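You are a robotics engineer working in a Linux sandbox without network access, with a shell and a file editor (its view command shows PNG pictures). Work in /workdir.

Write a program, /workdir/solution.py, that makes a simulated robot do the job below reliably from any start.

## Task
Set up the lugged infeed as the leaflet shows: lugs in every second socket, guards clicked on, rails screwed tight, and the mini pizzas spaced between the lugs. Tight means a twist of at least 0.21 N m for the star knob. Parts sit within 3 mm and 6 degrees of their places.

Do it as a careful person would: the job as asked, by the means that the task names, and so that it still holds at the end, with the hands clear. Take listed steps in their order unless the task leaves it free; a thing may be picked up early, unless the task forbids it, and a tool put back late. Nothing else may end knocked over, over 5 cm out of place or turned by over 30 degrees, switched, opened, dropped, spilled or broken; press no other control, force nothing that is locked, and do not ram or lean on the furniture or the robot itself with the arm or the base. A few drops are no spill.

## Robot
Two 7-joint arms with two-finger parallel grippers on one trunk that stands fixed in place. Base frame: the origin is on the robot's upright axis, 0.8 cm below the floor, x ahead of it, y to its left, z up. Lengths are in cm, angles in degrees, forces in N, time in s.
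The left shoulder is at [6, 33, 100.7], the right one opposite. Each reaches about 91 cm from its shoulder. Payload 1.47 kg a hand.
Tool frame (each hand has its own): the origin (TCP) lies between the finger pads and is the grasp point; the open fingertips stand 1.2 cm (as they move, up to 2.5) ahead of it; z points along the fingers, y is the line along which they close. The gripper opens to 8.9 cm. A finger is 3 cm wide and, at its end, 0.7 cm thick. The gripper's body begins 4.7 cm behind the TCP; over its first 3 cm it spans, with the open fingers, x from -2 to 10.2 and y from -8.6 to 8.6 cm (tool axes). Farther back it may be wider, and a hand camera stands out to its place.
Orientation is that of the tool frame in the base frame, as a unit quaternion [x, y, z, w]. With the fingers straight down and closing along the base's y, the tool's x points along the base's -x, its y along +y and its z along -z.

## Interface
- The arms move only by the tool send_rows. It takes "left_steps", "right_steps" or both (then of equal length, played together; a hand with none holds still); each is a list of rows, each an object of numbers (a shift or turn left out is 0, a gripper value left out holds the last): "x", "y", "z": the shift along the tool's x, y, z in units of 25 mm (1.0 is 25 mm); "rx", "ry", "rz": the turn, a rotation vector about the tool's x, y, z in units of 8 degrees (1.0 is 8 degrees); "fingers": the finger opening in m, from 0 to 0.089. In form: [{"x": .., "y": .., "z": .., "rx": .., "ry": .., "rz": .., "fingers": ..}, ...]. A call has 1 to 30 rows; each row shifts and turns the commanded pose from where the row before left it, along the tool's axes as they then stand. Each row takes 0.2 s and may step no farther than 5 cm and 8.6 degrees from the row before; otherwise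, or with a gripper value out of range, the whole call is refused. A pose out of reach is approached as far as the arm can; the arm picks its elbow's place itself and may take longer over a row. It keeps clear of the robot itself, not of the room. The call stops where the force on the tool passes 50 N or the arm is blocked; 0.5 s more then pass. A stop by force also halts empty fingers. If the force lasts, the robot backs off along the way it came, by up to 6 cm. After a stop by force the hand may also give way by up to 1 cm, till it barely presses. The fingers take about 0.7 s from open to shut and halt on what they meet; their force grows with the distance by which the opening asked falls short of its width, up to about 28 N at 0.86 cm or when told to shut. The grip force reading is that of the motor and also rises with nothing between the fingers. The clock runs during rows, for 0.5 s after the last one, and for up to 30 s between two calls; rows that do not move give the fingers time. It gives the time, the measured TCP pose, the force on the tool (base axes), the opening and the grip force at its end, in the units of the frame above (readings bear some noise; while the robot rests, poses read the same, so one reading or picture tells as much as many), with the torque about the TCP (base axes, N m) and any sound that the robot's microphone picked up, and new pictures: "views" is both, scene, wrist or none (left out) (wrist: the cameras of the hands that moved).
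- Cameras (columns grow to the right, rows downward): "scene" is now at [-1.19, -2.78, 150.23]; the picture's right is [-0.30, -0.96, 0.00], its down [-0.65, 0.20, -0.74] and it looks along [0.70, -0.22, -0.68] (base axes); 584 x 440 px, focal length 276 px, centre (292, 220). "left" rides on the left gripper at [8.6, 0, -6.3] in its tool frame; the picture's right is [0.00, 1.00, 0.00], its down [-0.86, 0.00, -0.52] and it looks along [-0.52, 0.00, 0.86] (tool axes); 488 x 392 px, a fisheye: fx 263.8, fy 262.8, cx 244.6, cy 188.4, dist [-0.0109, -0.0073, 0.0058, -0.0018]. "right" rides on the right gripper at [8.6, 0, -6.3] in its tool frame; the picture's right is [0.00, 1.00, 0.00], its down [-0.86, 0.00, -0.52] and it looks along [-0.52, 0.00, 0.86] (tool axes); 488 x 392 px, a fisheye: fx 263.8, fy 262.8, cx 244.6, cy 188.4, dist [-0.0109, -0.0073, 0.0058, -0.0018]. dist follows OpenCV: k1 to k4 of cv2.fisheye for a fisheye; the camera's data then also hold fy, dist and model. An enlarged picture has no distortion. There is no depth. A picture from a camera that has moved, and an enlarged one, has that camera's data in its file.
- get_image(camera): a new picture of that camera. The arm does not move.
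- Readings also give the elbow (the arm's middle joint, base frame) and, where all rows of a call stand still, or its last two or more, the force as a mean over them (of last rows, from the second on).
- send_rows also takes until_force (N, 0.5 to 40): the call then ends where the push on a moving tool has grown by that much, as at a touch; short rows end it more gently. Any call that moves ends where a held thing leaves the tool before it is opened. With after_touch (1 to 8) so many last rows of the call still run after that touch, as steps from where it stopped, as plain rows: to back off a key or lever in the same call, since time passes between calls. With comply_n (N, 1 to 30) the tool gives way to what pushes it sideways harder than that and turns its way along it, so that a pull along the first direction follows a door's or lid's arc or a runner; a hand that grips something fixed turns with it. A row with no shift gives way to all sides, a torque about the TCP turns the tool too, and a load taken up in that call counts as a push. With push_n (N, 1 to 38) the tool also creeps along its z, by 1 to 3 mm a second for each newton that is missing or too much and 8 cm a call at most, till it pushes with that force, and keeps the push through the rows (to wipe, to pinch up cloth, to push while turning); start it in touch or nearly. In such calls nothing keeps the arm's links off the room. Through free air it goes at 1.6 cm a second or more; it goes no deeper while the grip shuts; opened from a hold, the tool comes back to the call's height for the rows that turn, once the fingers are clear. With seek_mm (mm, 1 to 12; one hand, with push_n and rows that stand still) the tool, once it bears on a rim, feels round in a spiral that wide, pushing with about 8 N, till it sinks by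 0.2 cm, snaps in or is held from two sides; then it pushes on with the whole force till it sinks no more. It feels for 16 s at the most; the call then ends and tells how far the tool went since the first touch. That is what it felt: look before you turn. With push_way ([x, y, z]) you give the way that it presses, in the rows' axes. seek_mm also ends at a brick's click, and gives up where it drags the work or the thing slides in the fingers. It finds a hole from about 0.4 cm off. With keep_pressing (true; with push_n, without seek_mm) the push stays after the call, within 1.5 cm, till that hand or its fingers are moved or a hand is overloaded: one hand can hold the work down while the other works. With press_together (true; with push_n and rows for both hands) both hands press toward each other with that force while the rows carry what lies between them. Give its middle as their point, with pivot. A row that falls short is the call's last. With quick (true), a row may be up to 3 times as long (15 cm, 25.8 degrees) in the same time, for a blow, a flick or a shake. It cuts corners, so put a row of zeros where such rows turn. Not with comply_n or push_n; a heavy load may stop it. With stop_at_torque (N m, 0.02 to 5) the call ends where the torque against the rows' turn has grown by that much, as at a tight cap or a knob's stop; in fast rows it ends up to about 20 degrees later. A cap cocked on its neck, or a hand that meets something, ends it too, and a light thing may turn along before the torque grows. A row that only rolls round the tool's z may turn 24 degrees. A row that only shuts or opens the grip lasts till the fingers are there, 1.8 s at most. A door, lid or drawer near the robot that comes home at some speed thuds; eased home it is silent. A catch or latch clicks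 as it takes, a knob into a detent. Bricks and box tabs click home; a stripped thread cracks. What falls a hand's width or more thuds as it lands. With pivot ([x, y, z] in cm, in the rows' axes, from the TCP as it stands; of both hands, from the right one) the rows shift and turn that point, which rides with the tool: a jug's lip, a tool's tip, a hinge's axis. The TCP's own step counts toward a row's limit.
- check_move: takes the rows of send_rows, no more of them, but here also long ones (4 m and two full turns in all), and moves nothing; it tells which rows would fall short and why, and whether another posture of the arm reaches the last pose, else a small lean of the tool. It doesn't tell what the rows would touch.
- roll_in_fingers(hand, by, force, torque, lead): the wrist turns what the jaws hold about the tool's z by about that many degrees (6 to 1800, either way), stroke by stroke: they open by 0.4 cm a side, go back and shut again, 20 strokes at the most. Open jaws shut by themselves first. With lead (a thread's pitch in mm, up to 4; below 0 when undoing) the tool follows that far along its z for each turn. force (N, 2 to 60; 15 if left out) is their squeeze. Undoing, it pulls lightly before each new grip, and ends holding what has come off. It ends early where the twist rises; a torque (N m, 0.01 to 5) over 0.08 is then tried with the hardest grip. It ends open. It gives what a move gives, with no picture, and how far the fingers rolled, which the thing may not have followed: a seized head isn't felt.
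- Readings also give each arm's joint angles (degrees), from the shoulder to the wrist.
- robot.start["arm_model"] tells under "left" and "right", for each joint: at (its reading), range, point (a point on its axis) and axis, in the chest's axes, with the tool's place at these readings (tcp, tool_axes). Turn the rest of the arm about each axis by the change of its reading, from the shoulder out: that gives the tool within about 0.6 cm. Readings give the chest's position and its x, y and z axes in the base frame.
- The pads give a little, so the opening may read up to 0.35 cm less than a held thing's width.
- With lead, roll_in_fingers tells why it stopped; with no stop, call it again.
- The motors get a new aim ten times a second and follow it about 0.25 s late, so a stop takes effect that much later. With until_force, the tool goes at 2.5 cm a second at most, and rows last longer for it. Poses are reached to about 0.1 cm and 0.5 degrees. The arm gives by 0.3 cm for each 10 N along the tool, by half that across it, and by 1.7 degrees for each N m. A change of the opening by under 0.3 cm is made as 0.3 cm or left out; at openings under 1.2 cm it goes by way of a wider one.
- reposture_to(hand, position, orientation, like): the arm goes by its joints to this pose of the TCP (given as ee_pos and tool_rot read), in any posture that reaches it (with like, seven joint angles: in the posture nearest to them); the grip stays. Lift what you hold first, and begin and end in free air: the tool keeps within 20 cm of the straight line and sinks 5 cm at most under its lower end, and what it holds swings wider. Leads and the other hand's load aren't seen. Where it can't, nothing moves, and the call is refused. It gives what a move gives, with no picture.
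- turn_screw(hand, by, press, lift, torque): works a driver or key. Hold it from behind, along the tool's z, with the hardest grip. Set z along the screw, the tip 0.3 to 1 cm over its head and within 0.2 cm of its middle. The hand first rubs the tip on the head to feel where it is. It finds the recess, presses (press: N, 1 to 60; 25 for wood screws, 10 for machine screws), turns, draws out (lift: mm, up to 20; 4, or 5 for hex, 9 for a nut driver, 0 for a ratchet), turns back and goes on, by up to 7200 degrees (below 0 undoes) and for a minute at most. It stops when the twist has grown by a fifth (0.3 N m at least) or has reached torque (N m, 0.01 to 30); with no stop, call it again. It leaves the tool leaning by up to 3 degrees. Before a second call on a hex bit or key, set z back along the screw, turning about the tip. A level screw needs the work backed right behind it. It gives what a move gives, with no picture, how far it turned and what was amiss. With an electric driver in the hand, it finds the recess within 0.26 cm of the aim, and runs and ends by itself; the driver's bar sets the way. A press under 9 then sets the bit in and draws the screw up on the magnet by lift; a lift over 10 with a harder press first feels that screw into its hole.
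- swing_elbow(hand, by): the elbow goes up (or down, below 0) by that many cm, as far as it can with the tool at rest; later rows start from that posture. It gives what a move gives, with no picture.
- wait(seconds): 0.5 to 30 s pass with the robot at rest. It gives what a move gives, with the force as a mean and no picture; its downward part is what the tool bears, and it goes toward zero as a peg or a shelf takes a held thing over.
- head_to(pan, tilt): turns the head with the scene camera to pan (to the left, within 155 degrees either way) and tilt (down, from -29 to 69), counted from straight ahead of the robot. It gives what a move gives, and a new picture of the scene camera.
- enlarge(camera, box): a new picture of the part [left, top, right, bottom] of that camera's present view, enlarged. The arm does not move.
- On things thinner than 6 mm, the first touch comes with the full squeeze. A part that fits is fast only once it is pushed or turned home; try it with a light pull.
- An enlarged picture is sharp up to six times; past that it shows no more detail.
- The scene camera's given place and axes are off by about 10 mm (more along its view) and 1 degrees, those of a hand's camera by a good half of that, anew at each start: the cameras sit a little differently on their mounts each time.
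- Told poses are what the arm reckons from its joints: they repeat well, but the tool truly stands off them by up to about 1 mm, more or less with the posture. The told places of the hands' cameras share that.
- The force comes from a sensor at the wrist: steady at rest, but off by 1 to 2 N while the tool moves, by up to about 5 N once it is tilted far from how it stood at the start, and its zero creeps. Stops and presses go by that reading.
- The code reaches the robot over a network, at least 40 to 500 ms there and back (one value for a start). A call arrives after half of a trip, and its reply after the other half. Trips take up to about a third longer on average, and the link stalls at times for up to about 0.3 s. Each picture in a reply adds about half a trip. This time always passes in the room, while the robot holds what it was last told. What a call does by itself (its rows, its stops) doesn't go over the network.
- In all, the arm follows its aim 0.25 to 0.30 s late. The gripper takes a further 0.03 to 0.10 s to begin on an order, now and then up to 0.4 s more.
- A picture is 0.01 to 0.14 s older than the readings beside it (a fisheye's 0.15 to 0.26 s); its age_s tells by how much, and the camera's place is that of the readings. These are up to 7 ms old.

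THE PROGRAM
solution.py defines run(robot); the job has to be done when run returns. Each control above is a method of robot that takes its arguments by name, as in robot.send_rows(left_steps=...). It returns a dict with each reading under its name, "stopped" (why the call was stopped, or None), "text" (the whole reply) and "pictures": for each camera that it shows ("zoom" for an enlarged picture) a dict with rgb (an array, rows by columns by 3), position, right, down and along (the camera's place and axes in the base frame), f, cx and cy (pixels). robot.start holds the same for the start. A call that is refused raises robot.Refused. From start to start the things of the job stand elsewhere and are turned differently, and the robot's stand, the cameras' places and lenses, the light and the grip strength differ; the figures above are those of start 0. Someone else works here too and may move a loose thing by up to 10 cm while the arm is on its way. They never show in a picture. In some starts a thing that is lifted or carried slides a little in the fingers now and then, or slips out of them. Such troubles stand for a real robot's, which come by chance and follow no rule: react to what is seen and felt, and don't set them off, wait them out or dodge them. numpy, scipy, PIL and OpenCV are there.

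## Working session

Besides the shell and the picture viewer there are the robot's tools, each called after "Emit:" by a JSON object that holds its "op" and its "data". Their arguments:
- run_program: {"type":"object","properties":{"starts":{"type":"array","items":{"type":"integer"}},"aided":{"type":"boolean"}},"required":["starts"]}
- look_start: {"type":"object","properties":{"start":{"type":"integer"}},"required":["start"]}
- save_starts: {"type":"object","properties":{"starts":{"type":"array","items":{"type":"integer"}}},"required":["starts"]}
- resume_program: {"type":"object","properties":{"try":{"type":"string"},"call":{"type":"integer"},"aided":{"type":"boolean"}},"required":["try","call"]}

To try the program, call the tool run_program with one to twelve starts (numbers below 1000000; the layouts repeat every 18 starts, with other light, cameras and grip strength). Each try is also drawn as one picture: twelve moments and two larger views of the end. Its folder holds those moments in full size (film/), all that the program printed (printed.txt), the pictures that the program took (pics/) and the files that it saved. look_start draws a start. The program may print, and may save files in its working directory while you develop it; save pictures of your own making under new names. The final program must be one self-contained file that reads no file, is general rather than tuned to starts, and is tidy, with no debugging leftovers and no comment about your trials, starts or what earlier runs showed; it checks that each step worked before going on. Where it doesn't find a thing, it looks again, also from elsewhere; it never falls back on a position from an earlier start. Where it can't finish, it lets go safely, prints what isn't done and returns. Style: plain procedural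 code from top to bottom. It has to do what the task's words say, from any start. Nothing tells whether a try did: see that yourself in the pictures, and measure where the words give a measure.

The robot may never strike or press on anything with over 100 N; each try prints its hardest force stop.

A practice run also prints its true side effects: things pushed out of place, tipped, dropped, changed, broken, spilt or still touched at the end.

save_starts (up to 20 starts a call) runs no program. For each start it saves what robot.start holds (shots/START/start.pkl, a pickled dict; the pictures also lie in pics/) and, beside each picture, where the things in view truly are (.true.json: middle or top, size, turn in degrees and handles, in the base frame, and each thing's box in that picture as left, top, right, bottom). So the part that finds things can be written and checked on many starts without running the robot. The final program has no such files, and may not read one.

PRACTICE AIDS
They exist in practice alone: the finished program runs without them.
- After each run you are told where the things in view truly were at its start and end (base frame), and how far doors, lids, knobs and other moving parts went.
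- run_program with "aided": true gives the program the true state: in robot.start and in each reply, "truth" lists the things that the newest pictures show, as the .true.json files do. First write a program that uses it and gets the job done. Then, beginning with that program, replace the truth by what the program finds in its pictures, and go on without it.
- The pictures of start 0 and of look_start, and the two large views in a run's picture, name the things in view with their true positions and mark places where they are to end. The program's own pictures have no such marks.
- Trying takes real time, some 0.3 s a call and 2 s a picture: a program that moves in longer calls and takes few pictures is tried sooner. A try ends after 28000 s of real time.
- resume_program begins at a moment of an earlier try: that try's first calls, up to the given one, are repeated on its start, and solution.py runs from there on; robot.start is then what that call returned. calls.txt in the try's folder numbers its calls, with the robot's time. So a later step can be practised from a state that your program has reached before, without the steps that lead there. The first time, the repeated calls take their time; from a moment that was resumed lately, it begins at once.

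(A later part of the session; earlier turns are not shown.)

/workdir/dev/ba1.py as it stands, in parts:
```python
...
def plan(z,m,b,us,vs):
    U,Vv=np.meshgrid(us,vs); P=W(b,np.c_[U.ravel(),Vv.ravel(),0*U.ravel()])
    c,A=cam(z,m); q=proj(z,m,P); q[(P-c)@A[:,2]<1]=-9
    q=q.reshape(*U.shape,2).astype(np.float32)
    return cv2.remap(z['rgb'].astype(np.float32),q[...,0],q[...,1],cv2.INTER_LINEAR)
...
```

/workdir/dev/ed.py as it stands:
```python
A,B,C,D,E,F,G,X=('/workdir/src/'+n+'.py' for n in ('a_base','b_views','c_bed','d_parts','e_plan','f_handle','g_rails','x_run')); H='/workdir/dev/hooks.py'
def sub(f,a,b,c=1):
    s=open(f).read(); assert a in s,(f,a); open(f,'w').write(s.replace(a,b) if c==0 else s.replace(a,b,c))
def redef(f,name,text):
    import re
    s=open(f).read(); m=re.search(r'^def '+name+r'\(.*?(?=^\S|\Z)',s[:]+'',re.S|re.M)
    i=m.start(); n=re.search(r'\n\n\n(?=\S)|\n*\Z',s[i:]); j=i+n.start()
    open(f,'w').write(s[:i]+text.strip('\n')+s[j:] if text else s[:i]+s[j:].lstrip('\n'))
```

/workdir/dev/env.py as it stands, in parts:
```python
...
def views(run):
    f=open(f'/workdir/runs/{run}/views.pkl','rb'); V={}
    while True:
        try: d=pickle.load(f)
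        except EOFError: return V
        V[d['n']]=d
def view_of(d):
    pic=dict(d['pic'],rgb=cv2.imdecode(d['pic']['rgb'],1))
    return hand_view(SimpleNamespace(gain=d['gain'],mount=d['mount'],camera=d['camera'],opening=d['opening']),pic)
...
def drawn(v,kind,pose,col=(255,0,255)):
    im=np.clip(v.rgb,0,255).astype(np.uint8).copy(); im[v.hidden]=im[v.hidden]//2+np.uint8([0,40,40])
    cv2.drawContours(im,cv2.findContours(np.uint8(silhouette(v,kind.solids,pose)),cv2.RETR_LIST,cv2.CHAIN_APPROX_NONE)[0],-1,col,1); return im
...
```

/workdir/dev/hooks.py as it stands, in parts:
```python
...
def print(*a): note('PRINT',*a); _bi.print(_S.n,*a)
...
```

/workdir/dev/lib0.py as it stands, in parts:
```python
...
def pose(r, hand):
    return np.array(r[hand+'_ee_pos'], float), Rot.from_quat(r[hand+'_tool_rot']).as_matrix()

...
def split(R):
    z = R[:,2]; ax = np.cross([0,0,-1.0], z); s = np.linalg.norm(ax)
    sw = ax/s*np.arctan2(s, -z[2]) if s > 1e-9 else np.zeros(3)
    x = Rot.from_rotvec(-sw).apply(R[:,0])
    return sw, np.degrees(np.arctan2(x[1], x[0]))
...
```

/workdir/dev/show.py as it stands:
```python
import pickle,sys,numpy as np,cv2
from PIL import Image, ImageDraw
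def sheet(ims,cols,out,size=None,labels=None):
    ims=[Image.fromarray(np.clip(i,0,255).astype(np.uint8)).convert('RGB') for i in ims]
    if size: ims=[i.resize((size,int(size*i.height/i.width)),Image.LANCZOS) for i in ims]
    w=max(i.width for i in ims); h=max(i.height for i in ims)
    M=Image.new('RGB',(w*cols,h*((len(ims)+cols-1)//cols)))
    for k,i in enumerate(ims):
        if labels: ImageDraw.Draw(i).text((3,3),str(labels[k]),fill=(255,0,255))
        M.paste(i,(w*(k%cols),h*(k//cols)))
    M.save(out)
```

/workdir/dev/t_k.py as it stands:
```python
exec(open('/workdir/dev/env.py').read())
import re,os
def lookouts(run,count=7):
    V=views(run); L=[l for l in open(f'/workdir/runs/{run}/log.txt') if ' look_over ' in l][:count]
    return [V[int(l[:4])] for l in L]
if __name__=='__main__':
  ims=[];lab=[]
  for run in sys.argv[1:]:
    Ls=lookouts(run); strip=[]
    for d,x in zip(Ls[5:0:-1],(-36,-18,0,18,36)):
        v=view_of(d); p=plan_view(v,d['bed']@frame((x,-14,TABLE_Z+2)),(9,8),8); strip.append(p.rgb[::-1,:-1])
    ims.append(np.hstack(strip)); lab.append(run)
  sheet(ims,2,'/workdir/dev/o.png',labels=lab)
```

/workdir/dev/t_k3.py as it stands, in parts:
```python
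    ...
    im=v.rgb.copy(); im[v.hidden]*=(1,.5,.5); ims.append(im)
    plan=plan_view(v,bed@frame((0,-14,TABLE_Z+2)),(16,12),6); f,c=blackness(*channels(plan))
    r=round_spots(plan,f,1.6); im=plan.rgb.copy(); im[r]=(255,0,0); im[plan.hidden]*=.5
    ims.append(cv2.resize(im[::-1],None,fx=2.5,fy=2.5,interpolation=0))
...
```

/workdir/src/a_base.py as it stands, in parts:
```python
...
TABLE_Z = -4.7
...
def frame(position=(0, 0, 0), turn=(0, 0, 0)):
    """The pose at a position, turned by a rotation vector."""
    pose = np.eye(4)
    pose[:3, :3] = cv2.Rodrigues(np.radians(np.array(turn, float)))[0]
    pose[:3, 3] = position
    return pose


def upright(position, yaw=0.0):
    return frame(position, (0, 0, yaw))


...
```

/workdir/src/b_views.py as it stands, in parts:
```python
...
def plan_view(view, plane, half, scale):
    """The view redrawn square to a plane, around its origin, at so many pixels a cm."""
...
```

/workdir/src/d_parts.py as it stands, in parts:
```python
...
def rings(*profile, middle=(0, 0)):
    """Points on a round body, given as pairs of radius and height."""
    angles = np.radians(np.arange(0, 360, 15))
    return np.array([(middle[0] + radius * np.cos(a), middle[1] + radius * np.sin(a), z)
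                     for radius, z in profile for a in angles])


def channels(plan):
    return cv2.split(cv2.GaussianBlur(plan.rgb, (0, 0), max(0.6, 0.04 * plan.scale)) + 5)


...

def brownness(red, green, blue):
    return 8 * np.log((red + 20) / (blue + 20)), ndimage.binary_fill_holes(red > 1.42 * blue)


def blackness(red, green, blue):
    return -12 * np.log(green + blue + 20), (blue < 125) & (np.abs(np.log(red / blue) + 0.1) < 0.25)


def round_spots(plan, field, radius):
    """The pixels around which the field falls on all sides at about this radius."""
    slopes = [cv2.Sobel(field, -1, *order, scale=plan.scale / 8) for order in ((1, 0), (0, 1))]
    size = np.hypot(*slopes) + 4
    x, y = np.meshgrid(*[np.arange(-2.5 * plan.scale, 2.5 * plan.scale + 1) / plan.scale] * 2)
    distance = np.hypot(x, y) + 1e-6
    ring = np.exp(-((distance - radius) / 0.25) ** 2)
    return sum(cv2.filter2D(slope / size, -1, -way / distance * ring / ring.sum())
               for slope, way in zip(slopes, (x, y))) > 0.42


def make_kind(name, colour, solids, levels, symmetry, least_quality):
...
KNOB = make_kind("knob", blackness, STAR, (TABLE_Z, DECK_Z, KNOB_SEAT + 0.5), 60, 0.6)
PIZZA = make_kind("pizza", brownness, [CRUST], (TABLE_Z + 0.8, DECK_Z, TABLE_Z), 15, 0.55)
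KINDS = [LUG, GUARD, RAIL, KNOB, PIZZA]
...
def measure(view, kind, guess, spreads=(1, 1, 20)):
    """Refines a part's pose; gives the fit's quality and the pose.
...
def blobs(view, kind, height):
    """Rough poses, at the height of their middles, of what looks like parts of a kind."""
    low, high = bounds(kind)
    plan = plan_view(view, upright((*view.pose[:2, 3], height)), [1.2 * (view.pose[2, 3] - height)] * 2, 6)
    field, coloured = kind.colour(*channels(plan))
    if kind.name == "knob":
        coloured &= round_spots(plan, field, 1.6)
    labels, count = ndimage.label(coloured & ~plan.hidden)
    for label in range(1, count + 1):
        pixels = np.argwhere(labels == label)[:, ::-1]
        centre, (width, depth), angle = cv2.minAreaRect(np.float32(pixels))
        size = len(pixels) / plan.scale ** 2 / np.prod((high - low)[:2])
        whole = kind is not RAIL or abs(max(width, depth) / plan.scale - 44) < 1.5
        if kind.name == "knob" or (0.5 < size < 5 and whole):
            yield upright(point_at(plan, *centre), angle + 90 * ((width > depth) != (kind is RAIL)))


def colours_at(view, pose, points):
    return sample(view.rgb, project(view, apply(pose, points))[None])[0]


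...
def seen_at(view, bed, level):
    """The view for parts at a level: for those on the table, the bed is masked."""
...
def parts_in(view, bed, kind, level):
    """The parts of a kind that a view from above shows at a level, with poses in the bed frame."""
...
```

View /workdir/dev/o.png

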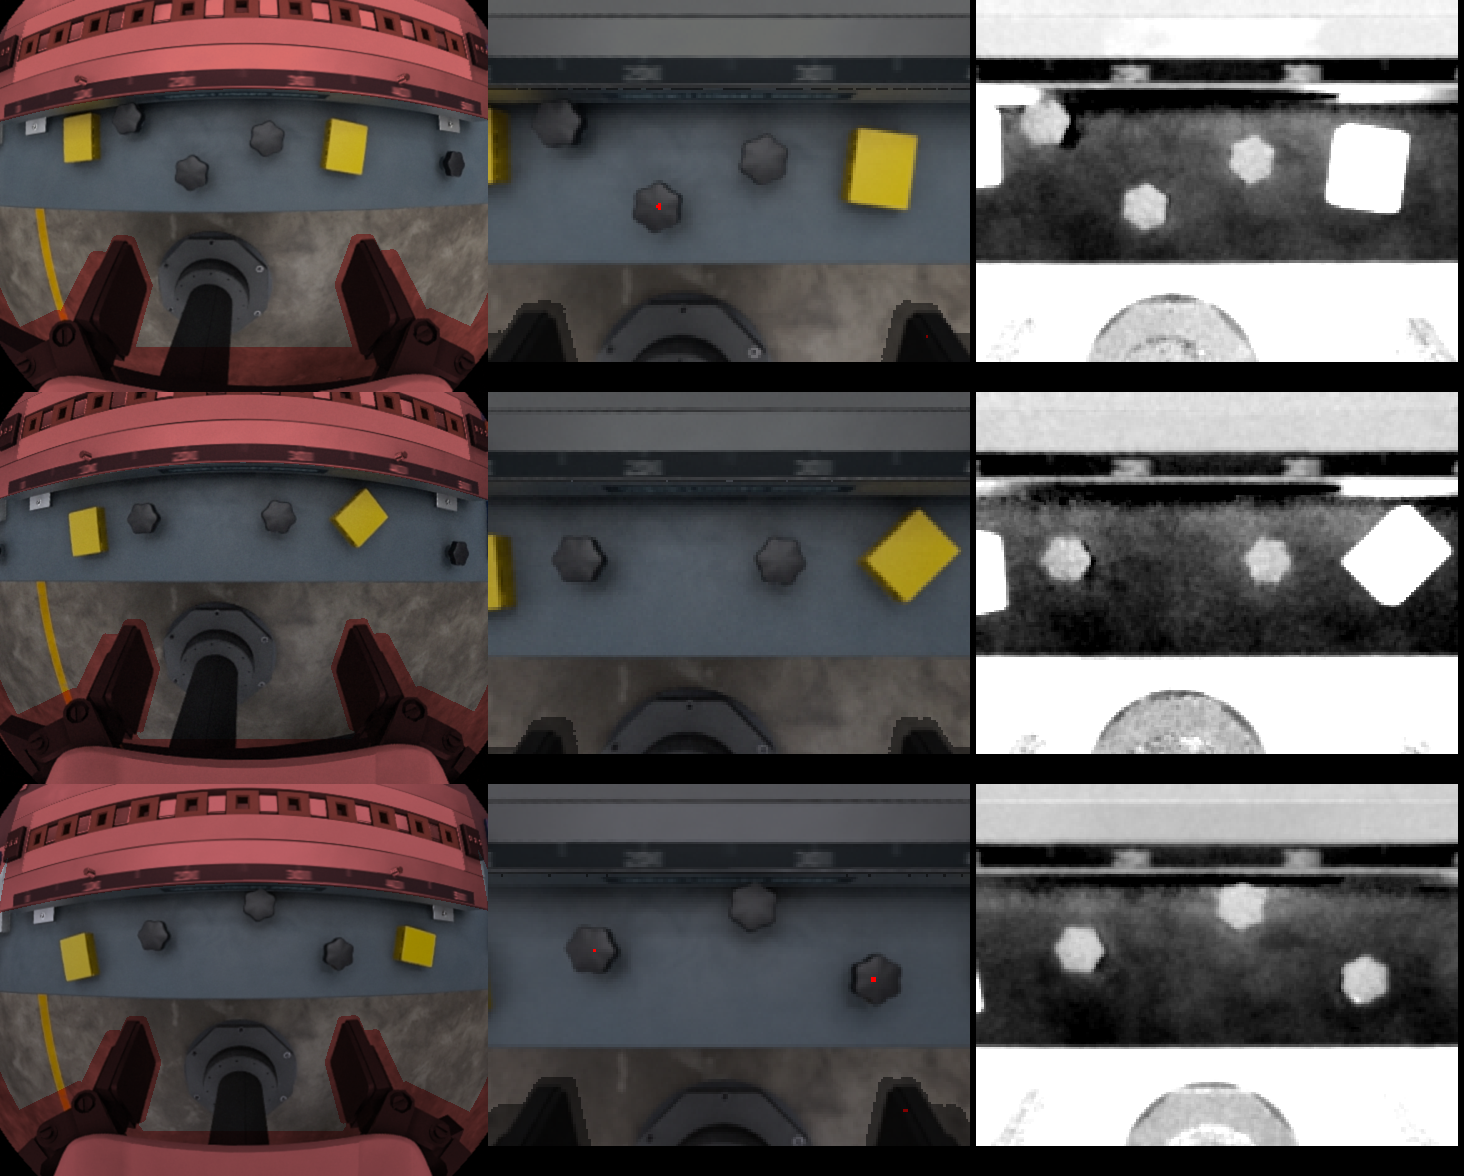

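Emit:
{"op": "run_program", "data": {"starts": [18,19,22,26,28,30,33,34], "aided": true}}

```text
start 18: the program ran to its end; ended at 142 s after 96 calls; force stops 0; side effects: none; picture: runs/019_start18/film.png
truly, at the start (base frame, cm): pusher lug middle [61.8, 25.0, 77.8], turned -96.0 degrees; pusher lug middle [61.2, 20.0, 77.8], turned -96.0 degrees; pusher lug middle [66.2, 24.5, 77.8], turned -96.0 degrees; pusher lug middle [65.7, 19.5, 77.8], turned -96.0 degrees; pusher lug middle [70.7, 24.0, 77.8], turned -96.0 degrees; pusher lug middle [70.2, 19.0, 77.8], turned -96.0 degrees; guide rail middle [84.9, 6.4, 75.7], turned -88.0 degrees; guide rail middle [80.2, -40.2, 75.7], turned -96.0 degrees; pepperoni mini pizza middle [52.5, -55.2, 76.6], turned -105.0 degrees; spinach mini pizza middle [65.8, -67.2, 76.6], turned -55.0 degrees; pepperoni mini pizza middle [50.3, -62.9, 76.6], turned -5.0 degrees; spinach mini pizza middle [60.2, -57.3, 76.6], turned 45.0 degrees; pepperoni mini pizza middle [67.9, -59.4, 76.6], turned 95.0 degrees; sprocket guard middle [53.6, 5.3, 75.9], turned -97.0 degrees; sprocket guard middle [50.5, -31.0, 75.9], turned -33.0 degrees; star knob middle [54.0, -18.4, 76.3], turned -90.0 degrees
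truly, at the end (base frame, cm): pusher lug middle [61.8, 25.0, 77.8], turned -96.0 degrees; pusher lug middle [61.2, 20.0, 77.8], turned -96.0 degrees; pusher lug middle [66.2, 24.5, 77.8], turned -96.0 degrees; pusher lug middle [65.7, 19.5, 77.8], turned -96.0 degrees; pusher lug middle [70.7, 24.0, 77.8], turned -96.0 degrees; pusher lug middle [70.2, 19.0, 77.8], turned -96.0 degrees; guide rail middle [84.9, 6.4, 75.7], turned -88.0 degrees; guide rail middle [80.2, -40.2, 75.7], turned -96.0 degrees; pepperoni mini pizza middle [52.5, -55.2, 76.6], turned -105.0 degrees; spinach mini pizza middle [65.8, -67.2, 76.6], turned -55.0 degrees; pepperoni mini pizza middle [50.3, -62.9, 76.6], turned -5.0 degrees; spinach mini pizza middle [60.2, -57.3, 76.6], turned 45.0 degrees; pepperoni mini pizza middle [67.9, -59.4, 76.6], turned 95.0 degrees; sprocket guard middle [53.6, 5.3, 75.9], turned -97.0 degrees; sprocket guard middle [50.5, -31.0, 75.9], turned -33.0 degrees; star knob middle [54.0, -18.4, 76.3], turned -90.0 degrees

start 19: the program ran to its end; ended at 143 s after 103 calls; force stops 0; side effects: none; picture: runs/019_start19/film.png
truly, at the start (base frame, cm): pusher lug middle [58.9, 36.3, 76.9], turned -91.0 degrees; pusher lug middle [58.8, 31.3, 76.9], turned -91.0 degrees; pusher lug middle [63.4, 36.3, 76.9], turned -91.0 degrees; pusher lug middle [63.3, 31.3, 76.9], turned -91.0 degrees; pusher lug middle [67.9, 36.2, 76.9], turned -91.0 degrees; pusher lug middle [67.8, 31.2, 76.9], turned -91.0 degrees; guide rail middle [82.2, 22.4, 74.8], turned -99.0 degrees; guide rail middle [83.6, -33.1, 74.8], turned -89.0 degrees; pepperoni mini pizza middle [57.1, -46.5, 75.7], turned -90.0 degrees; spinach mini pizza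 middle [73.1, -54.6, 75.7], turned -40.0 degrees; pepperoni mini pizza middle [57.1, -54.5, 75.7], turned 10.0 degrees; spinach mini pizza middle [65.1, -46.6, 75.7], turned 60.0 degrees; pepperoni mini pizza middle [73.1, -46.6, 75.7], turned 110.0 degrees; sprocket guard middle [54.8, 14.0, 75.0], turned -85.0 degrees; sprocket guard middle [51.8, -26.8, 75.0], turned -88.0 degrees; star knob middle [55.3, 24.2, 75.3], turned 88.0 degrees
truly, at the end (base frame, cm): pusher lug middle [58.9, 36.3, 76.9], turned -91.0 degrees; pusher lug middle [58.8, 31.3, 76.9], turned -91.0 degrees; pusher lug middle [63.4, 36.3, 76.9], turned -91.0 degrees; pusher lug middle [63.3, 31.3, 76.9], turned -91.0 degrees; pusher lug middle [67.9, 36.2, 76.9], turned -91.0 degrees; pusher lug middle [67.8, 31.2, 76.9], turned -91.0 degrees; guide rail middle [82.2, 22.4, 74.8], turned -99.0 degrees; guide rail middle [83.6, -33.1, 74.8], turned -89.0 degrees; pepperoni mini pizza middle [57.1, -46.5, 75.7], turned -90.0 degrees; spinach mini pizza middle [73.1, -54.6, 75.7], turned -40.0 degrees; pepperoni mini pizza middle [57.1, -54.5, 75.7], turned 10.0 degrees; spinach mini pizza middle [65.1, -46.6, 75.7], turned 60.0 degrees; pepperoni mini pizza middle [73.1, -46.6, 75.7], turned 110.0 degrees; sprocket guard middle [54.8, 14.0, 75.0], turned -85.0 degrees; sprocket guard middle [51.8, -26.8, 75.0], turned -88.0 degrees; star knob middle [55.3, 24.2, 75.3], turned 88.0 degrees

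start 22: the program ran to its end; ended at 171 s after 108 calls; force stops 0; side effects: none; picture: runs/019_start22/film.png
truly, at the start (base frame, cm): pusher lug middle [59.4, 37.9, 76.1], turned -90.0 degrees; pusher lug middle [59.4, 32.9, 76.1], turned -90.0 degrees; pusher lug middle [63.9, 37.9, 76.1], turned -90.0 degrees; pusher lug middle [63.9, 32.9, 76.1], turned -90.0 degrees; pusher lug middle [68.4, 37.9, 76.1], turned -90.0 degrees; pusher lug middle [68.4, 32.9, 76.1], turned -90.0 degrees; guide rail middle [87.4, 21.5, 74.0], turned -90.0 degrees; guide rail middle [85.6, -30.0, 74.0], turned -86.0 degrees; pepperoni mini pizza middle [54.4, -39.5, 74.9], turned 128.0 degrees; spinach mini pizza middle [70.6, -52.2, 74.9], turned -53.0 degrees; pepperoni mini pizza middle [55.0, -48.6, 74.9], turned -3.0 degrees; spinach mini pizza middle [63.3, -42.1, 74.9], turned 173.0 degrees; pepperoni mini pizza middle [72.4, -44.4, 74.9], turned 97.0 degrees; sprocket guard middle [55.3, 13.5, 74.2], turned -76.0 degrees; sprocket guard middle [52.4, -26.0, 74.2], turned -98.0 degrees; star knob middle [53.7, 6.7, 74.6], turned 35.0 degrees
truly, at the end (base frame, cm): pusher lug middle [59.4, 37.9, 76.1], turned -90.0 degrees; pusher lug middle [59.4, 32.9, 76.1], turned -90.0 degrees; pusher lug middle [63.9, 37.9, 76.1], turned -90.0 degrees; pusher lug middle [63.9, 32.9, 76.1], turned -90.0 degrees; pusher lug middle [68.4, 37.9, 76.1], turned -90.0 degrees; pusher lug middle [68.4, 32.9, 76.1], turned -90.0 degrees; guide rail middle [87.4, 21.5, 74.0], turned -90.0 degrees; guide rail middle [85.6, -30.0, 74.0], turned -86.0 degrees; pepperoni mini pizza middle [54.4, -39.5, 74.9], turned 128.0 degrees; spinach mini pizza middle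 [70.6, -52.2, 74.9], turned -53.0 degrees; pepperoni mini pizza middle [55.0, -48.6, 74.9], turned -3.0 degrees; spinach mini pizza middle [63.3, -42.1, 74.9], turned 173.0 degrees; pepperoni mini pizza middle [72.4, -44.4, 74.9], turned 97.0 degrees; sprocket guard middle [55.3, 13.5, 74.2], turned -76.0 degrees; sprocket guard middle [52.4, -26.0, 74.2], turned -98.0 degrees; star knob middle [53.7, 6.7, 74.6], turned 35.0 degrees

start 26: the program ran to its end; ended at 139 s after 104 calls; force stops 0; side effects: none; picture: runs/019_start26/film.png
truly, at the start (base frame, cm): pusher lug middle [58.6, 39.3, 76.9], turned -91.0 degrees; pusher lug middle [58.6, 34.3, 76.9], turned -91.0 degrees; pusher lug middle [63.1, 39.2, 76.9], turned -91.0 degrees; pusher lug middle [63.1, 34.2, 76.9], turned -91.0 degrees; pusher lug middle [67.6, 39.2, 76.9], turned -91.0 degrees; pusher lug middle [67.6, 34.2, 76.9], turned -91.0 degrees; guide rail middle [82.4, 26.2, 74.8], turned -89.0 degrees; guide rail middle [85.7, -20.4, 74.8], turned -93.0 degrees; pepperoni mini pizza middle [51.8, -43.9, 75.7], turned 160.0 degrees; spinach mini pizza middle [68.9, -52.4, 75.7], turned -151.0 degrees; pepperoni mini pizza middle [53.6, -52.4, 75.7], turned 13.0 degrees; spinach mini pizza middle [61.3, -44.1, 75.7], turned 63.0 degrees; pepperoni mini pizza middle [69.3, -43.7, 75.7], turned 113.0 degrees; sprocket guard middle [54.9, 15.8, 75.0], turned 72.0 degrees; sprocket guard middle [53.3, -20.7, 75.0], turned -85.0 degrees; star knob middle [55.2, -11.7, 75.4], turned 173.0 degrees
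truly, at the end (base frame, cm): pusher lug middle [58.6, 39.3, 76.9], turned -91.0 degrees; pusher lug middle [58.6, 34.3, 76.9], turned -91.0 degrees; pusher lug middle [63.1, 39.2, 76.9], turned -91.0 degrees; pusher lug middle [63.1, 34.2, 76.9], turned -91.0 degrees; pusher lug middle [67.6, 39.2, 76.9], turned -91.0 degrees; pusher lug middle [67.6, 34.2, 76.9], turned -91.0 degrees; guide rail middle [82.4, 26.2, 74.8], turned -89.0 degrees; guide rail middle [85.7, -20.4, 74.8], turned -93.0 degrees; pepperoni mini pizza middle [51.8, -43.9, 75.7], turned 160.0 degrees; spinach mini pizza middle [68.9, -52.4, 75.7], turned -151.0 degrees; pepperoni mini pizza middle [53.6, -52.4, 75.7], turned 13.0 degrees; spinach mini pizza middle [61.3, -44.1, 75.7], turned 63.0 degrees; pepperoni mini pizza middle [69.3, -43.7, 75.7], turned 113.0 degrees; sprocket guard middle [54.9, 15.8, 75.0], turned 72.0 degrees; sprocket guard middle [53.3, -20.7, 75.0], turned -85.0 degrees; star knob middle [55.2, -11.7, 75.4], turned 173.0 degrees

start 28: the program ran to its end; ended at 158 s after 101 calls; force stops 0; side effects: none; picture: runs/019_start28/film.png
truly, at the start (base frame, cm): pusher lug middle [60.9, 43.8, 76.0], turned -92.0 degrees; pusher lug middle [60.7, 38.8, 76.0], turned -92.0 degrees; pusher lug middle [65.4, 43.6, 76.0], turned -92.0 degrees; pusher lug middle [65.2, 38.6, 76.0], turned -92.0 degrees; pusher lug middle [69.9, 43.5, 76.0], turned -92.0 degrees; pusher lug middle [69.7, 38.5, 76.0], turned -92.0 degrees; guide rail middle [87.1, 26.4, 73.8], turned -93.0 degrees; guide rail middle [85.7, -26.0, 73.8], turned -96.0 degrees; pepperoni mini pizza middle [54.6, -37.2, 74.7], turned -101.0 degrees; spinach mini pizza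 middle [73.2, -46.9, 74.7], turned -40.0 degrees; pepperoni mini pizza middle [55.3, -47.4, 74.7], turned 166.0 degrees; spinach mini pizza middle [65.2, -38.9, 74.7], turned 60.0 degrees; pepperoni mini pizza middle [73.2, -38.9, 74.7], turned 110.0 degrees; sprocket guard middle [54.1, 19.4, 74.1], turned -111.0 degrees; sprocket guard middle [51.9, -15.5, 74.1], turned -86.0 degrees; star knob middle [56.3, -8.7, 74.4], turned -67.0 degrees
truly, at the end (base frame, cm): pusher lug middle [60.9, 43.8, 76.0], turned -92.0 degrees; pusher lug middle [60.7, 38.8, 76.0], turned -92.0 degrees; pusher lug middle [65.4, 43.6, 76.0], turned -92.0 degrees; pusher lug middle [65.2, 38.6, 76.0], turned -92.0 degrees; pusher lug middle [69.9, 43.5, 76.0], turned -92.0 degrees; pusher lug middle [69.7, 38.5, 76.0], turned -92.0 degrees; guide rail middle [87.1, 26.4, 73.8], turned -93.0 degrees; guide rail middle [85.7, -26.0, 73.8], turned -96.0 degrees; pepperoni mini pizza middle [54.6, -37.2, 74.7], turned -101.0 degrees; spinach mini pizza middle [73.2, -46.9, 74.7], turned -40.0 degrees; pepperoni mini pizza middle [55.3, -47.4, 74.7], turned 166.0 degrees; spinach mini pizza middle [65.2, -38.9, 74.7], turned 60.0 degrees; pepperoni mini pizza middle [73.2, -38.9, 74.7], turned 110.0 degrees; sprocket guard middle [54.1, 19.4, 74.1], turned -111.0 degrees; sprocket guard middle [51.9, -15.5, 74.1], turned -86.0 degrees; star knob middle [56.3, -8.7, 74.4], turned -67.0 degrees

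start 30: the program ran to its end; ended at 163 s after 100 calls; force stops 0; side effects: none; picture: runs/019_start30/film.png
truly, at the start (base frame, cm): pusher lug middle [57.1, 30.2, 76.0], turned -89.0 degrees; pusher lug middle [57.1, 25.2, 76.0], turned -89.0 degrees; pusher lug middle [61.6, 30.3, 76.0], turned -89.0 degrees; pusher lug middle [61.6, 25.3, 76.0], turned -89.0 degrees; pusher lug middle [66.1, 30.4, 76.0], turned -89.0 degrees; pusher lug middle [66.1, 25.4, 76.0], turned -89.0 degrees; guide rail middle [82.1, 10.4, 73.9], turned -97.0 degrees; guide rail middle [82.2, -37.3, 73.9], turned -80.0 degrees; pepperoni mini pizza middle [53.4, -49.6, 74.8], turned -91.0 degrees; spinach mini pizza middle [69.2, -58.0, 74.8], turned -41.0 degrees; pepperoni mini pizza middle [53.2, -57.6, 74.8], turned 9.0 degrees; spinach mini pizza middle [61.4, -49.8, 74.8], turned 59.0 degrees; pepperoni mini pizza middle [69.4, -50.0, 74.8], turned 109.0 degrees; sprocket guard middle [53.8, 4.6, 74.1], turned -68.0 degrees; sprocket guard middle [54.3, -27.9, 74.1], turned -88.0 degrees; star knob middle [50.8, 24.9, 74.4], turned 6.0 degrees
truly, at the end (base frame, cm): pusher lug middle [57.1, 30.2, 76.0], turned -89.0 degrees; pusher lug middle [57.1, 25.2, 76.0], turned -89.0 degrees; pusher lug middle [61.6, 30.3, 76.0], turned -89.0 degrees; pusher lug middle [61.6, 25.3, 76.0], turned -89.0 degrees; pusher lug middle [66.1, 30.4, 76.0], turned -89.0 degrees; pusher lug middle [66.1, 25.4, 76.0], turned -89.0 degrees; guide rail middle [82.1, 10.4, 73.9], turned -97.0 degrees; guide rail middle [82.2, -37.3, 73.9], turned -80.0 degrees; pepperoni mini pizza middle [53.4, -49.6, 74.8], turned -91.0 degrees; spinach mini pizza middle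 [69.2, -58.0, 74.8], turned -41.0 degrees; pepperoni mini pizza middle [53.2, -57.6, 74.8], turned 9.0 degrees; spinach mini pizza middle [61.4, -49.8, 74.8], turned 59.0 degrees; pepperoni mini pizza middle [69.4, -50.0, 74.8], turned 109.0 degrees; sprocket guard middle [53.8, 4.6, 74.1], turned -68.0 degrees; sprocket guard middle [54.3, -27.9, 74.1], turned -88.0 degrees; star knob middle [50.8, 24.9, 74.4], turned 6.0 degrees

start 33: the program ran to its end; ended at 151 s after 106 calls; force stops 0; side effects: none; picture: runs/019_start33/film.png
truly, at the start (base frame, cm): pusher lug middle [59.6, 28.8, 77.6], turned -94.0 degrees; pusher lug middle [59.3, 23.8, 77.6], turned -94.0 degrees; pusher lug middle [64.1, 28.4, 77.6], turned -94.0 degrees; pusher lug middle [63.8, 23.4, 77.6], turned -94.0 degrees; pusher lug middle [68.6, 28.1, 77.6], turned -94.0 degrees; pusher lug middle [68.2, 23.1, 77.6], turned -94.0 degrees; guide rail middle [82.6, 10.8, 75.5], turned -86.0 degrees; guide rail middle [82.5, -38.1, 75.5], turned -94.0 degrees; pepperoni mini pizza middle [49.3, -54.8, 76.4], turned -95.0 degrees; spinach mini pizza middle [64.6, -64.1, 76.4], turned -45.0 degrees; pepperoni mini pizza middle [48.6, -62.7, 76.4], turned 5.0 degrees; spinach mini pizza middle [57.3, -55.4, 76.4], turned 55.0 degrees; pepperoni mini pizza middle [65.2, -56.1, 76.4], turned 105.0 degrees; sprocket guard middle [51.7, 3.0, 75.7], turned -65.0 degrees; sprocket guard middle [49.9, -31.1, 75.7], turned -100.0 degrees; star knob middle [49.2, -3.6, 76.1], turned -76.0 degrees
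truly, at the end (base frame, cm): pusher lug middle [59.6, 28.8, 77.6], turned -94.0 degrees; pusher lug middle [59.3, 23.8, 77.6], turned -94.0 degrees; pusher lug middle [64.1, 28.4, 77.6], turned -94.0 degrees; pusher lug middle [63.8, 23.4, 77.6], turned -94.0 degrees; pusher lug middle [68.6, 28.1, 77.6], turned -94.0 degrees; pusher lug middle [68.2, 23.1, 77.6], turned -94.0 degrees; guide rail middle [82.6, 10.8, 75.5], turned -86.0 degrees; guide rail middle [82.5, -38.1, 75.5], turned -94.0 degrees; pepperoni mini pizza middle [49.3, -54.8, 76.4], turned -95.0 degrees; spinach mini pizza middle [64.6, -64.1, 76.4], turned -45.0 degrees; pepperoni mini pizza middle [48.6, -62.7, 76.4], turned 5.0 degrees; spinach mini pizza middle [57.3, -55.4, 76.4], turned 55.0 degrees; pepperoni mini pizza middle [65.2, -56.1, 76.4], turned 105.0 degrees; sprocket guard middle [51.7, 3.0, 75.7], turned -65.0 degrees; sprocket guard middle [49.9, -31.1, 75.7], turned -100.0 degrees; star knob middle [49.2, -3.6, 76.1], turned -76.0 degrees

start 34: the program ran to its end; ended at 143 s after 102 calls; force stops 0; side effects: none; picture: runs/019_start34/film.png
truly, at the start (base frame, cm): pusher lug middle [58.0, 42.4, 77.0], turned -89.0 degrees; pusher lug middle [58.1, 37.4, 77.0], turned -89.0 degrees; pusher lug middle [62.5, 42.5, 77.0], turned -89.0 degrees; pusher lug middle [62.6, 37.5, 77.0], turned -89.0 degrees; pusher lug middle [66.9, 42.6, 77.0], turned -89.0 degrees; pusher lug middle [67.1, 37.6, 77.0], turned -89.0 degrees; guide rail middle [82.4, 27.9, 74.8], turned -94.0 degrees; guide rail middle [83.6, -22.4, 74.8], turned -91.0 degrees; pepperoni mini pizza middle [57.9, -38.0, 75.7], turned -99.0 degrees; spinach mini pizza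 middle [72.6, -48.3, 75.7], turned -49.0 degrees; pepperoni mini pizza middle [56.7, -45.9, 75.7], turned 1.0 degrees; spinach mini pizza middle [65.8, -39.2, 75.7], turned 51.0 degrees; pepperoni mini pizza middle [73.7, -40.3, 75.7], turned 101.0 degrees; sprocket guard middle [54.4, 21.6, 75.1], turned -109.0 degrees; sprocket guard middle [54.4, -17.3, 75.1], turned 92.0 degrees; star knob middle [51.1, 42.2, 75.4], turned 78.0 degrees
truly, at the end (base frame, cm): pusher lug middle [58.0, 42.4, 77.0], turned -89.0 degrees; pusher lug middle [58.1, 37.4, 77.0], turned -89.0 degrees; pusher lug middle [62.5, 42.5, 77.0], turned -89.0 degrees; pusher lug middle [62.6, 37.5, 77.0], turned -89.0 degrees; pusher lug middle [66.9, 42.6, 77.0], turned -89.0 degrees; pusher lug middle [67.1, 37.6, 77.0], turned -89.0 degrees; guide rail middle [82.4, 27.9, 74.8], turned -94.0 degrees; guide rail middle [83.6, -22.4, 74.8], turned -91.0 degrees; pepperoni mini pizza middle [57.9, -38.0, 75.7], turned -99.0 degrees; spinach mini pizza middle [72.6, -48.3, 75.7], turned -49.0 degrees; pepperoni mini pizza middle [56.7, -45.9, 75.7], turned 1.0 degrees; spinach mini pizza middle [65.8, -39.2, 75.7], turned 51.0 degrees; pepperoni mini pizza middle [73.7, -40.3, 75.7], turned 101.0 degrees; sprocket guard middle [54.4, 21.6, 75.1], turned -109.0 degrees; sprocket guard middle [54.4, -17.3, 75.1], turned 92.0 degrees; star knob middle [51.1, 42.2, 75.4], turned 78.0 degrees
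```

```bash
cd /workdir && awk '$1>=1124 && $1<=1150' runs/018_start3/log.txt | grep "parts\|look_over" | cut -c1-200 | head -8; python3 - <<'E'
exec(open('/workdir/dev/env.py').read())
V=views('018_start3'); ims=[]
for k in [k for k in V if 1124<k<1140][:3]:
    d=V[k]; v=view_of(d); 
    for p in parts_in(v,d['bed'],PIZZA,PIZZA.levels[0]):
        r,g,b=colours_at(v,d['bed']@p.pose,rings((0.6,1.7),(1.1,1.7),(1.6,1.7))).T
        print(k,p.pose[:2,3],round(p.quality,2),p.topping,(g>1.1*r).sum(),(r>1.4*g).sum())
    ims.append(v.rgb)
sheet(ims,3,'/workdir/dev/o.png')
E
```

```text
1128   1672   look_over . 42 -1  -> None 
1128   1672       parts pizza(49.61,-11.10,-3.90 y179.3 t0.0)
1132   1676   look_over . 54 -6  -> None 
1132   1676       parts pizza(49.50,-11.05,-3.90 y158.2 t0.0)
1135   1679   look_over . 36 -14  -> None 
1135   1679       parts pizza(49.60,-11.01,-3.90 y-91.0 t0.0)
1138   1683   look_over . 34 19  -> None 
1138   1683       parts lug(49.67,8.95,-4.10 y179.7 t0.0) pizza(49.60,-11.01,-3.90 y-91.0 t0.0)
1128 [ 49.61 -11.1 ] 0.96 pepperoni 0 46
1132 [ 49.5  -11.05] 1.0 pepperoni 0 44
1135 [ 49.6  -11.01] 0.79 pepperoni 0 45
```

View /workdir/dev/o.png

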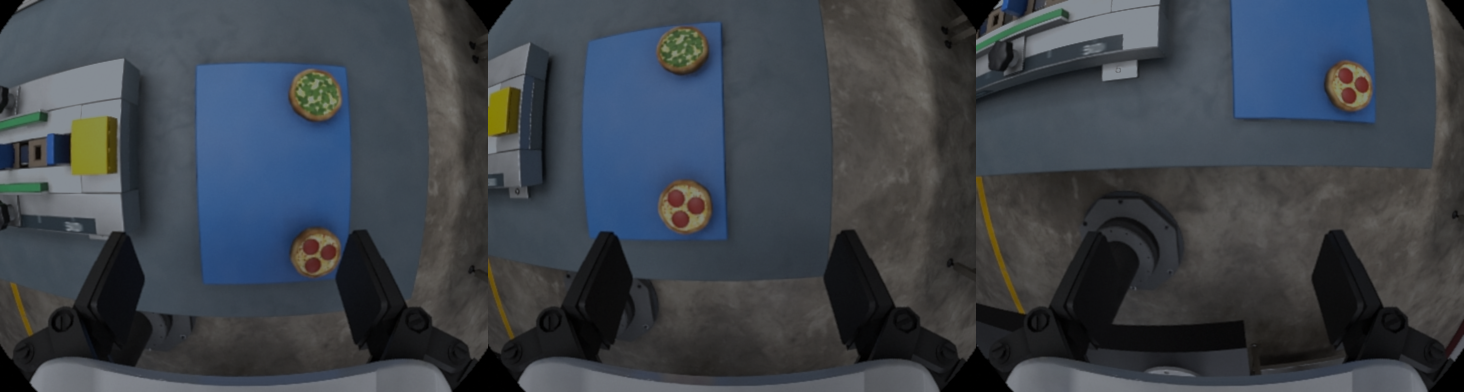

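```bash
cd /workdir && python3 - <<'E'
exec(open('dev/ed.py').read())
redef(D,'brownness','''
def brownness(red, green, blue):
    baked = (np.maximum(red, green) > 1.35 * blue) & (red > 0.95 * blue)
    return 8 * np.log((red + 20) / (blue + 20)), ndimage.binary_fill_holes(baked)
''')
redef(D,'round_spots','''
def knob_spots(plan, darkness):
    """The pixels that are darker or less blue than their surroundings, a knob's radius away."""
    red, _, blue = channels(plan)
    field = darkness + 40 * np.clip(np.log(red / blue), -0.22, -0.02)
    slopes = [cv2.Sobel(field, -1, *order, scale=plan.scale / 8) for order in ((1, 0), (0, 1))]
    size = np.hypot(*slopes) + 4
    x, y = np.meshgrid(*[np.arange(-2.5 * plan.scale, 2.5 * plan.scale + 1) / plan.scale] * 2)
    radius = np.hypot(x, y) + 1e-6
    ring = np.exp(-((radius - 1.6) / 0.25) ** 2)
    return sum(cv2.filter2D(slope / size, -1, -way / radius * ring / ring.sum())
               for slope, way in zip(slopes, (x, y))) > 0.3
''')
sub(D,"round_spots(plan, field, 1.6)","knob_spots(plan, field)")
E
cat > dev/t_s.py <<'E'
__name__='x'
exec(open('/workdir/dev/t_k.py').read())
K={k.name:k for k in KINDS}
for run in sys.argv[2:]:
  Ls=lookouts(run); out=run[4:]+' '
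  for name in sys.argv[1].split(','):
    kind=K[name]; found=[]
    for k,d in enumerate(Ls):
        v=view_of(d); e=(inv(d['bed'])@v.pose)[:2,3]
        for part in parts_in(v,d['bed'],kind,kind.levels[0]):
            p=part.pose[:2,3]
            for f in found:
                if norm(f[0][2]-p)<1.5: f.append((part.quality,norm(p-e),p)); break
            else: found.append([(part.quality,norm(p-e),p)])
    for l in sorted(found,key=lambda f:f[0][2][0]):
        l.sort(key=lambda a:a[1]); out+=f'({l[0][2][0]:.0f},{l[0][2][1]:.0f})'+','.join(f'{100*q:.0f}@{r:.0f}' for q,r,_ in l[:2])+' '
    out+='| '
  print(out)
E
R1="018_start2 018_start3 018_start6 018_start9 018_start11 018_start13 019_start18"; R2="019_start19 019_start22 019_start26 019_start28 019_start30 019_start33 019_start34"; echo $R1 $R2 > dev/surveys.txt
python3 dev/t_s.py knob,pizza $R1 > /tmp/a & python3 dev/t_s.py knob,pizza $R2 > /tmp/b; wait; cat /tmp/a /tmp/b
```

```text
start2 (-46,-44)63@31 (-36,-14)99@1,100@11 (-28,-15)100@9,100@10 (-7,-15)98@7,100@11 (26,-15)100@8,99@10 | (42,-9)92@8,99@8 (42,-1)99@1,92@14 (43,7)93@8 (50,-10)97@12,90@15 (51,6)75@12 | 
start3 (-31,-14)99@5,100@12 (-8,-15)100@8,100@11 (2,-11)64@4,79@16 (30,-14)96@6,100@12 | (40,-12)99@4,93@11 (41,5)93@6 (41,-3)99@2,97@13 (49,5)92@10 (50,-11)97@12,89@14 | 
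start6 (-11,-10)61@8,94@28 (-5,-16)100@5,98@13 (2,-13)94@3,100@16 (25,-14)100@8,99@8 | (43,2)100@3,97@30 (43,-6)100@5,97@11 (44,-14)99@8,91@13 (51,4)97@11 (52,-13)88@16 | 
start9 (-41,-15)100@4,100@11 (-9,-13)100@9,100@9 (2,-10)75@20 (10,-15)100@8,100@10 | (42,-11)97@7,100@10 (43,-3)98@2,92@13 (45,5)94@7 (50,-12)91@13,93@14 (53,4)94@12 | 
start11 (-36,-15)99@1,100@11 (-10,-13)99@8,98@8 (3,-13)98@4,100@15 (27,-16)99@9,100@10 | (39,4)96@6 (40,-4)99@4,95@11 (41,-12)99@5,95@11 (47,5)95@8 (48,-11)97@12,92@13 | 
start13 (-29,-15)100@7,100@11 (-1,-14)99@1,100@18 (26,-15)100@8,99@10 (31,-21)70@23 (31,-13)100@5,100@13 | (41,4)99@4,99@29 (43,-4)100@4,95@12 (45,-12)96@9,98@12 (49,5)95@9 (52,-11)100@14,88@17 | 
start18 (-8,-13)100@8,99@10 (2,-12)63@3,64@3 (7,-16)100@8,100@11 (29,-15)99@7,100@11 | (39,-9)97@6,99@9 (40,-1)98@2,85@25 (41,7)92@8 (47,-10)98@10,95@11 (49,6)95@10 | 
start19 (-30,-12)99@7,97@11 (-9,-12)99@10,100@10 (3,-11)74@4,74@4 (13,-16)100@6,100@13 | (41,7)95@8 (41,-1)99@2,98@13 (41,-10)97@6,100@9 (49,7)91@10 (49,-9)99@11,94@13 | 
start22 (-11,-14)100@7,100@11 (-4,-15)100@4,100@15 (4,-10)72@14,79@23 (13,-10)65@6,70@13 | (21,-15)55@21 (35,-13)100@1,89@15 (38,-5)100@6,97@9 (40,5)99@6 (44,-13)99@8,95@12 (48,3)100@7 | 
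start26 (-30,-14)99@6,100@12 (3,-11)63@5,76@16 (9,-11)78@9,71@10 (26,-15)100@8,99@10 | (41,3)100@5 (41,-15)100@5,87@13 (41,-5)100@3,96@11 (50,3)99@9 (50,-13)93@13,91@14 | 
start28 (-4,-15)98@4,100@15 (4,-11)61@6,69@14 (10,-11)80@11 (29,-14)99@7,100@11 | (39,-12)99@4,95@12 (40,7)94@8 (40,-1)99@1,76@26 (48,7)90@10 (49,-11)96@13,95@14 | 
start30 (-37,-15)99@1,100@11 (1,-17)100@3,96@17 (10,-12)99@8,99@11 (30,-44)65@33 (30,-14)100@5,100@13 | (38,-13)99@2,93@13 (38,-5)100@6,96@9 (38,3)98@5 (46,-14)98@10,97@13 (46,2)99@6 | 
start33 (-9,-17)99@10,100@10 (-3,-13)97@3,98@16 (4,-17)100@5,98@14 (12,-15)99@6,99@12 | (42,-13)95@6,95@12 (42,-5)99@4,94@11 (42,3)98@5 (50,-13)92@14,96@14 (50,3)97@9 | 
start34 (-42,-15)100@7,100@13 (-6,-11)77@6,83@12 (4,-15)100@4,97@14 (11,-13)98@7,100@11 | (38,-10)99@4,98@10 (40,-2)99@3,96@12 (41,6)99@6 (46,-12)97@10,100@12 (49,4)99@9 | 
```

```bash
cd /workdir && python3 - <<'E'
exec(open('dev/ed.py').read())
redef(D,'blackness','''
def blackness(red, green, blue):
    warmth = np.log(red / blue)
    field = 40 * np.clip(warmth, -0.22, -0.06) - 12 * np.log(green + blue + 20)
    return field, (blue < 125) & (np.abs(warmth + 0.06) < 0.12)
''')
redef(D,'knob_spots','''
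def round_spots(plan, field, radius):
    """The pixels around which the field falls on all sides at about this radius."""
    slopes = [cv2.Sobel(field, -1, *order, scale=plan.scale / 8) for order in ((1, 0), (0, 1))]
    size = np.hypot(*slopes) + 4
    x, y = np.meshgrid(*[np.arange(-2.5 * plan.scale, 2.5 * plan.scale + 1) / plan.scale] * 2)
    away = np.hypot(x, y) + 1e-6
    ring = np.exp(-((away - radius) / 0.25) ** 2)
    return sum(cv2.filter2D(slope / size, -1, -way / away * ring / ring.sum())
               for slope, way in zip(slopes, (x, y))) > 0.3
''')
sub(D,"knob_spots(plan, field)","round_spots(plan, field, 1.6)")
E
R=($(cat dev/surveys.txt)); python3 dev/t_s.py knob ${R[@]:0:7} > /tmp/a & python3 dev/t_s.py knob ${R[@]:7} > /tmp/b; wait; cat /tmp/a /tmp/b; cat dev/t_insp.py
```

```text
start2 (-46,-44)64@31 (-36,-14)100@1,88@11 (-28,-15)97@9,100@10 (-7,-15)100@7,92@11 (26,-15)100@8,90@10 | 
start3 (-31,-14)100@5,86@12 (-8,-15)100@8,98@11 (2,-11)86@16,77@21 (30,-14)100@6,96@12 | 
start6 (-41,-44)62@30 (-37,-44)63@30 (-11,-10)82@12,80@28 (-5,-16)97@5,97@13 (2,-13)98@3,88@16 (25,-14)93@8,97@11 | 
start9 (-41,-15)98@4,78@11 (-9,-13)100@9,98@9 (2,-10)79@17,74@20 (10,-15)100@8,97@10 | 
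start11 (-36,-15)99@1,96@11 (-10,-13)99@8,100@10 (3,-13)97@4,94@15 (27,-16)97@9,97@10 | 
start13 (-29,-15)100@7,98@11 (-1,-14)97@1,98@18 (26,-15)97@8,99@10 (31,-21)77@24 (31,-13)100@5,99@13 | 
start18 (-8,-13)98@8,99@10 (2,-12)78@3,88@16 (7,-16)99@8,93@11 (29,-15)100@7,91@11 | 
start19 (-30,-12)94@7,97@11 (-9,-12)99@10,96@10 (3,-11)91@4,90@16 (13,-16)100@6,100@13 (30,-20)67@24 | 
start22 (-11,-14)100@7,100@11 (-4,-15)100@4,99@15 (4,-10)83@5,90@14 (13,-10)82@6,86@13 | 
start26 (-30,-14)89@6,96@12 (3,-11)78@16,68@21 (9,-11)94@9,83@10 (26,-15)95@8,99@10 | 
start28 (-10,-40)60@27 (-4,-15)100@4,85@15 (4,-10)72@6,70@14 (10,-11)82@11,65@25 (29,-14)98@7,88@11 (31,-21)62@22,80@24 (46,-44)67@32 | 
start30 (-37,-15)100@1,93@11 (1,-17)100@3,97@17 (10,-12)100@8,97@11 (30,-44)66@33 (30,-14)100@5,98@13 | 
start33 (-9,-17)100@10,100@10 (-3,-13)100@3,98@16 (4,-17)100@5,99@14 (12,-15)100@6,100@12 | 
start34 (-42,-15)100@7,100@13 (-6,-11)91@6,95@12 (4,-15)100@4,99@14 (11,-13)100@7,99@11 | 
exec(open('/workdir/dev/env.py').read())
kind={k.name:k for k in KINDS}[sys.argv[1]]; ims=[];lab=[];E=[]
for run in sys.argv[2:]:
    V=views(run)
    for n,g,t in inspections(run,kind.name):
        d=V[n]; v=view_of(d); q,p=measure(v,kind,d['bed']@g); e=(inv(d['bed'])@p)[:2,3]-(t[:2] if t is not None else g[:2,3])
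        E.append([q,*e,g[2,3]]); ims.append(drawn(v,kind,p)); lab.append(f'{run[9:]}:{n} q{q:.2f} {e}')
E=np.array(E); ok=E[:,0]>.3; print(len(E),'q',np.percentile(E[:,0],[5,25,50]),'err',E[ok,1:3].mean(0),E[ok,1:3].std(0),np.abs(E[ok,1:3]).max(0))
o=np.argsort(E[:,0]-2*norm(E[:,1:3],axis=1))[:12]; sheet([ims[i] for i in o],4,'/workdir/dev/o.png',300,[lab[i] for i in o])
```

```bash
cd /workdir && cat > dev/t_k3.py <<'E'
__name__='x'
exec(open('/workdir/dev/t_k.py').read())
rows=[[],[],[],[]];lab=[]
for run,k,x,y in (('018_start3',3,2.4,-11.2),('018_start9',3,1.7,-10.2),('019_start26',3,3,-11),('019_start28',3,4,-10.5),('018_start6',4,-11.3,-10.2),('019_start18',3,2,-12)):
    d=lookouts(run)[k]; bed=d['bed']; v=seen_at(view_of(d),bed,TABLE_Z)
    q,pose=max((measure(v,KNOB,bed@upright((x,y,TABLE_Z),t)) for t in (0,20,40)),key=lambda f:f[0])
    plan=plan_view(v,bed@frame((x,y,TABLE_Z+2)),(4.5,4.5),24); f,c=blackness(*channels(plan)); R,G,B=channels(plan)
    plan.rgb=plan.rgb*2
    rows[0].append(plan.rgb[::-1]); rows[1].append(drawn(plan,KNOB,pose)[::-1]); rows[2].append((128+12*(f-np.median(f)))[::-1]); lab.append(f'{q:.2f}')
    rows[3].append((128+1200*(np.log(R/B)+.12))[::-1])
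sheet(sum(rows,[]),6,'/workdir/dev/o.png',labels=lab*4)
E
python3 dev/t_k3.py
```

```text
(no output)
```

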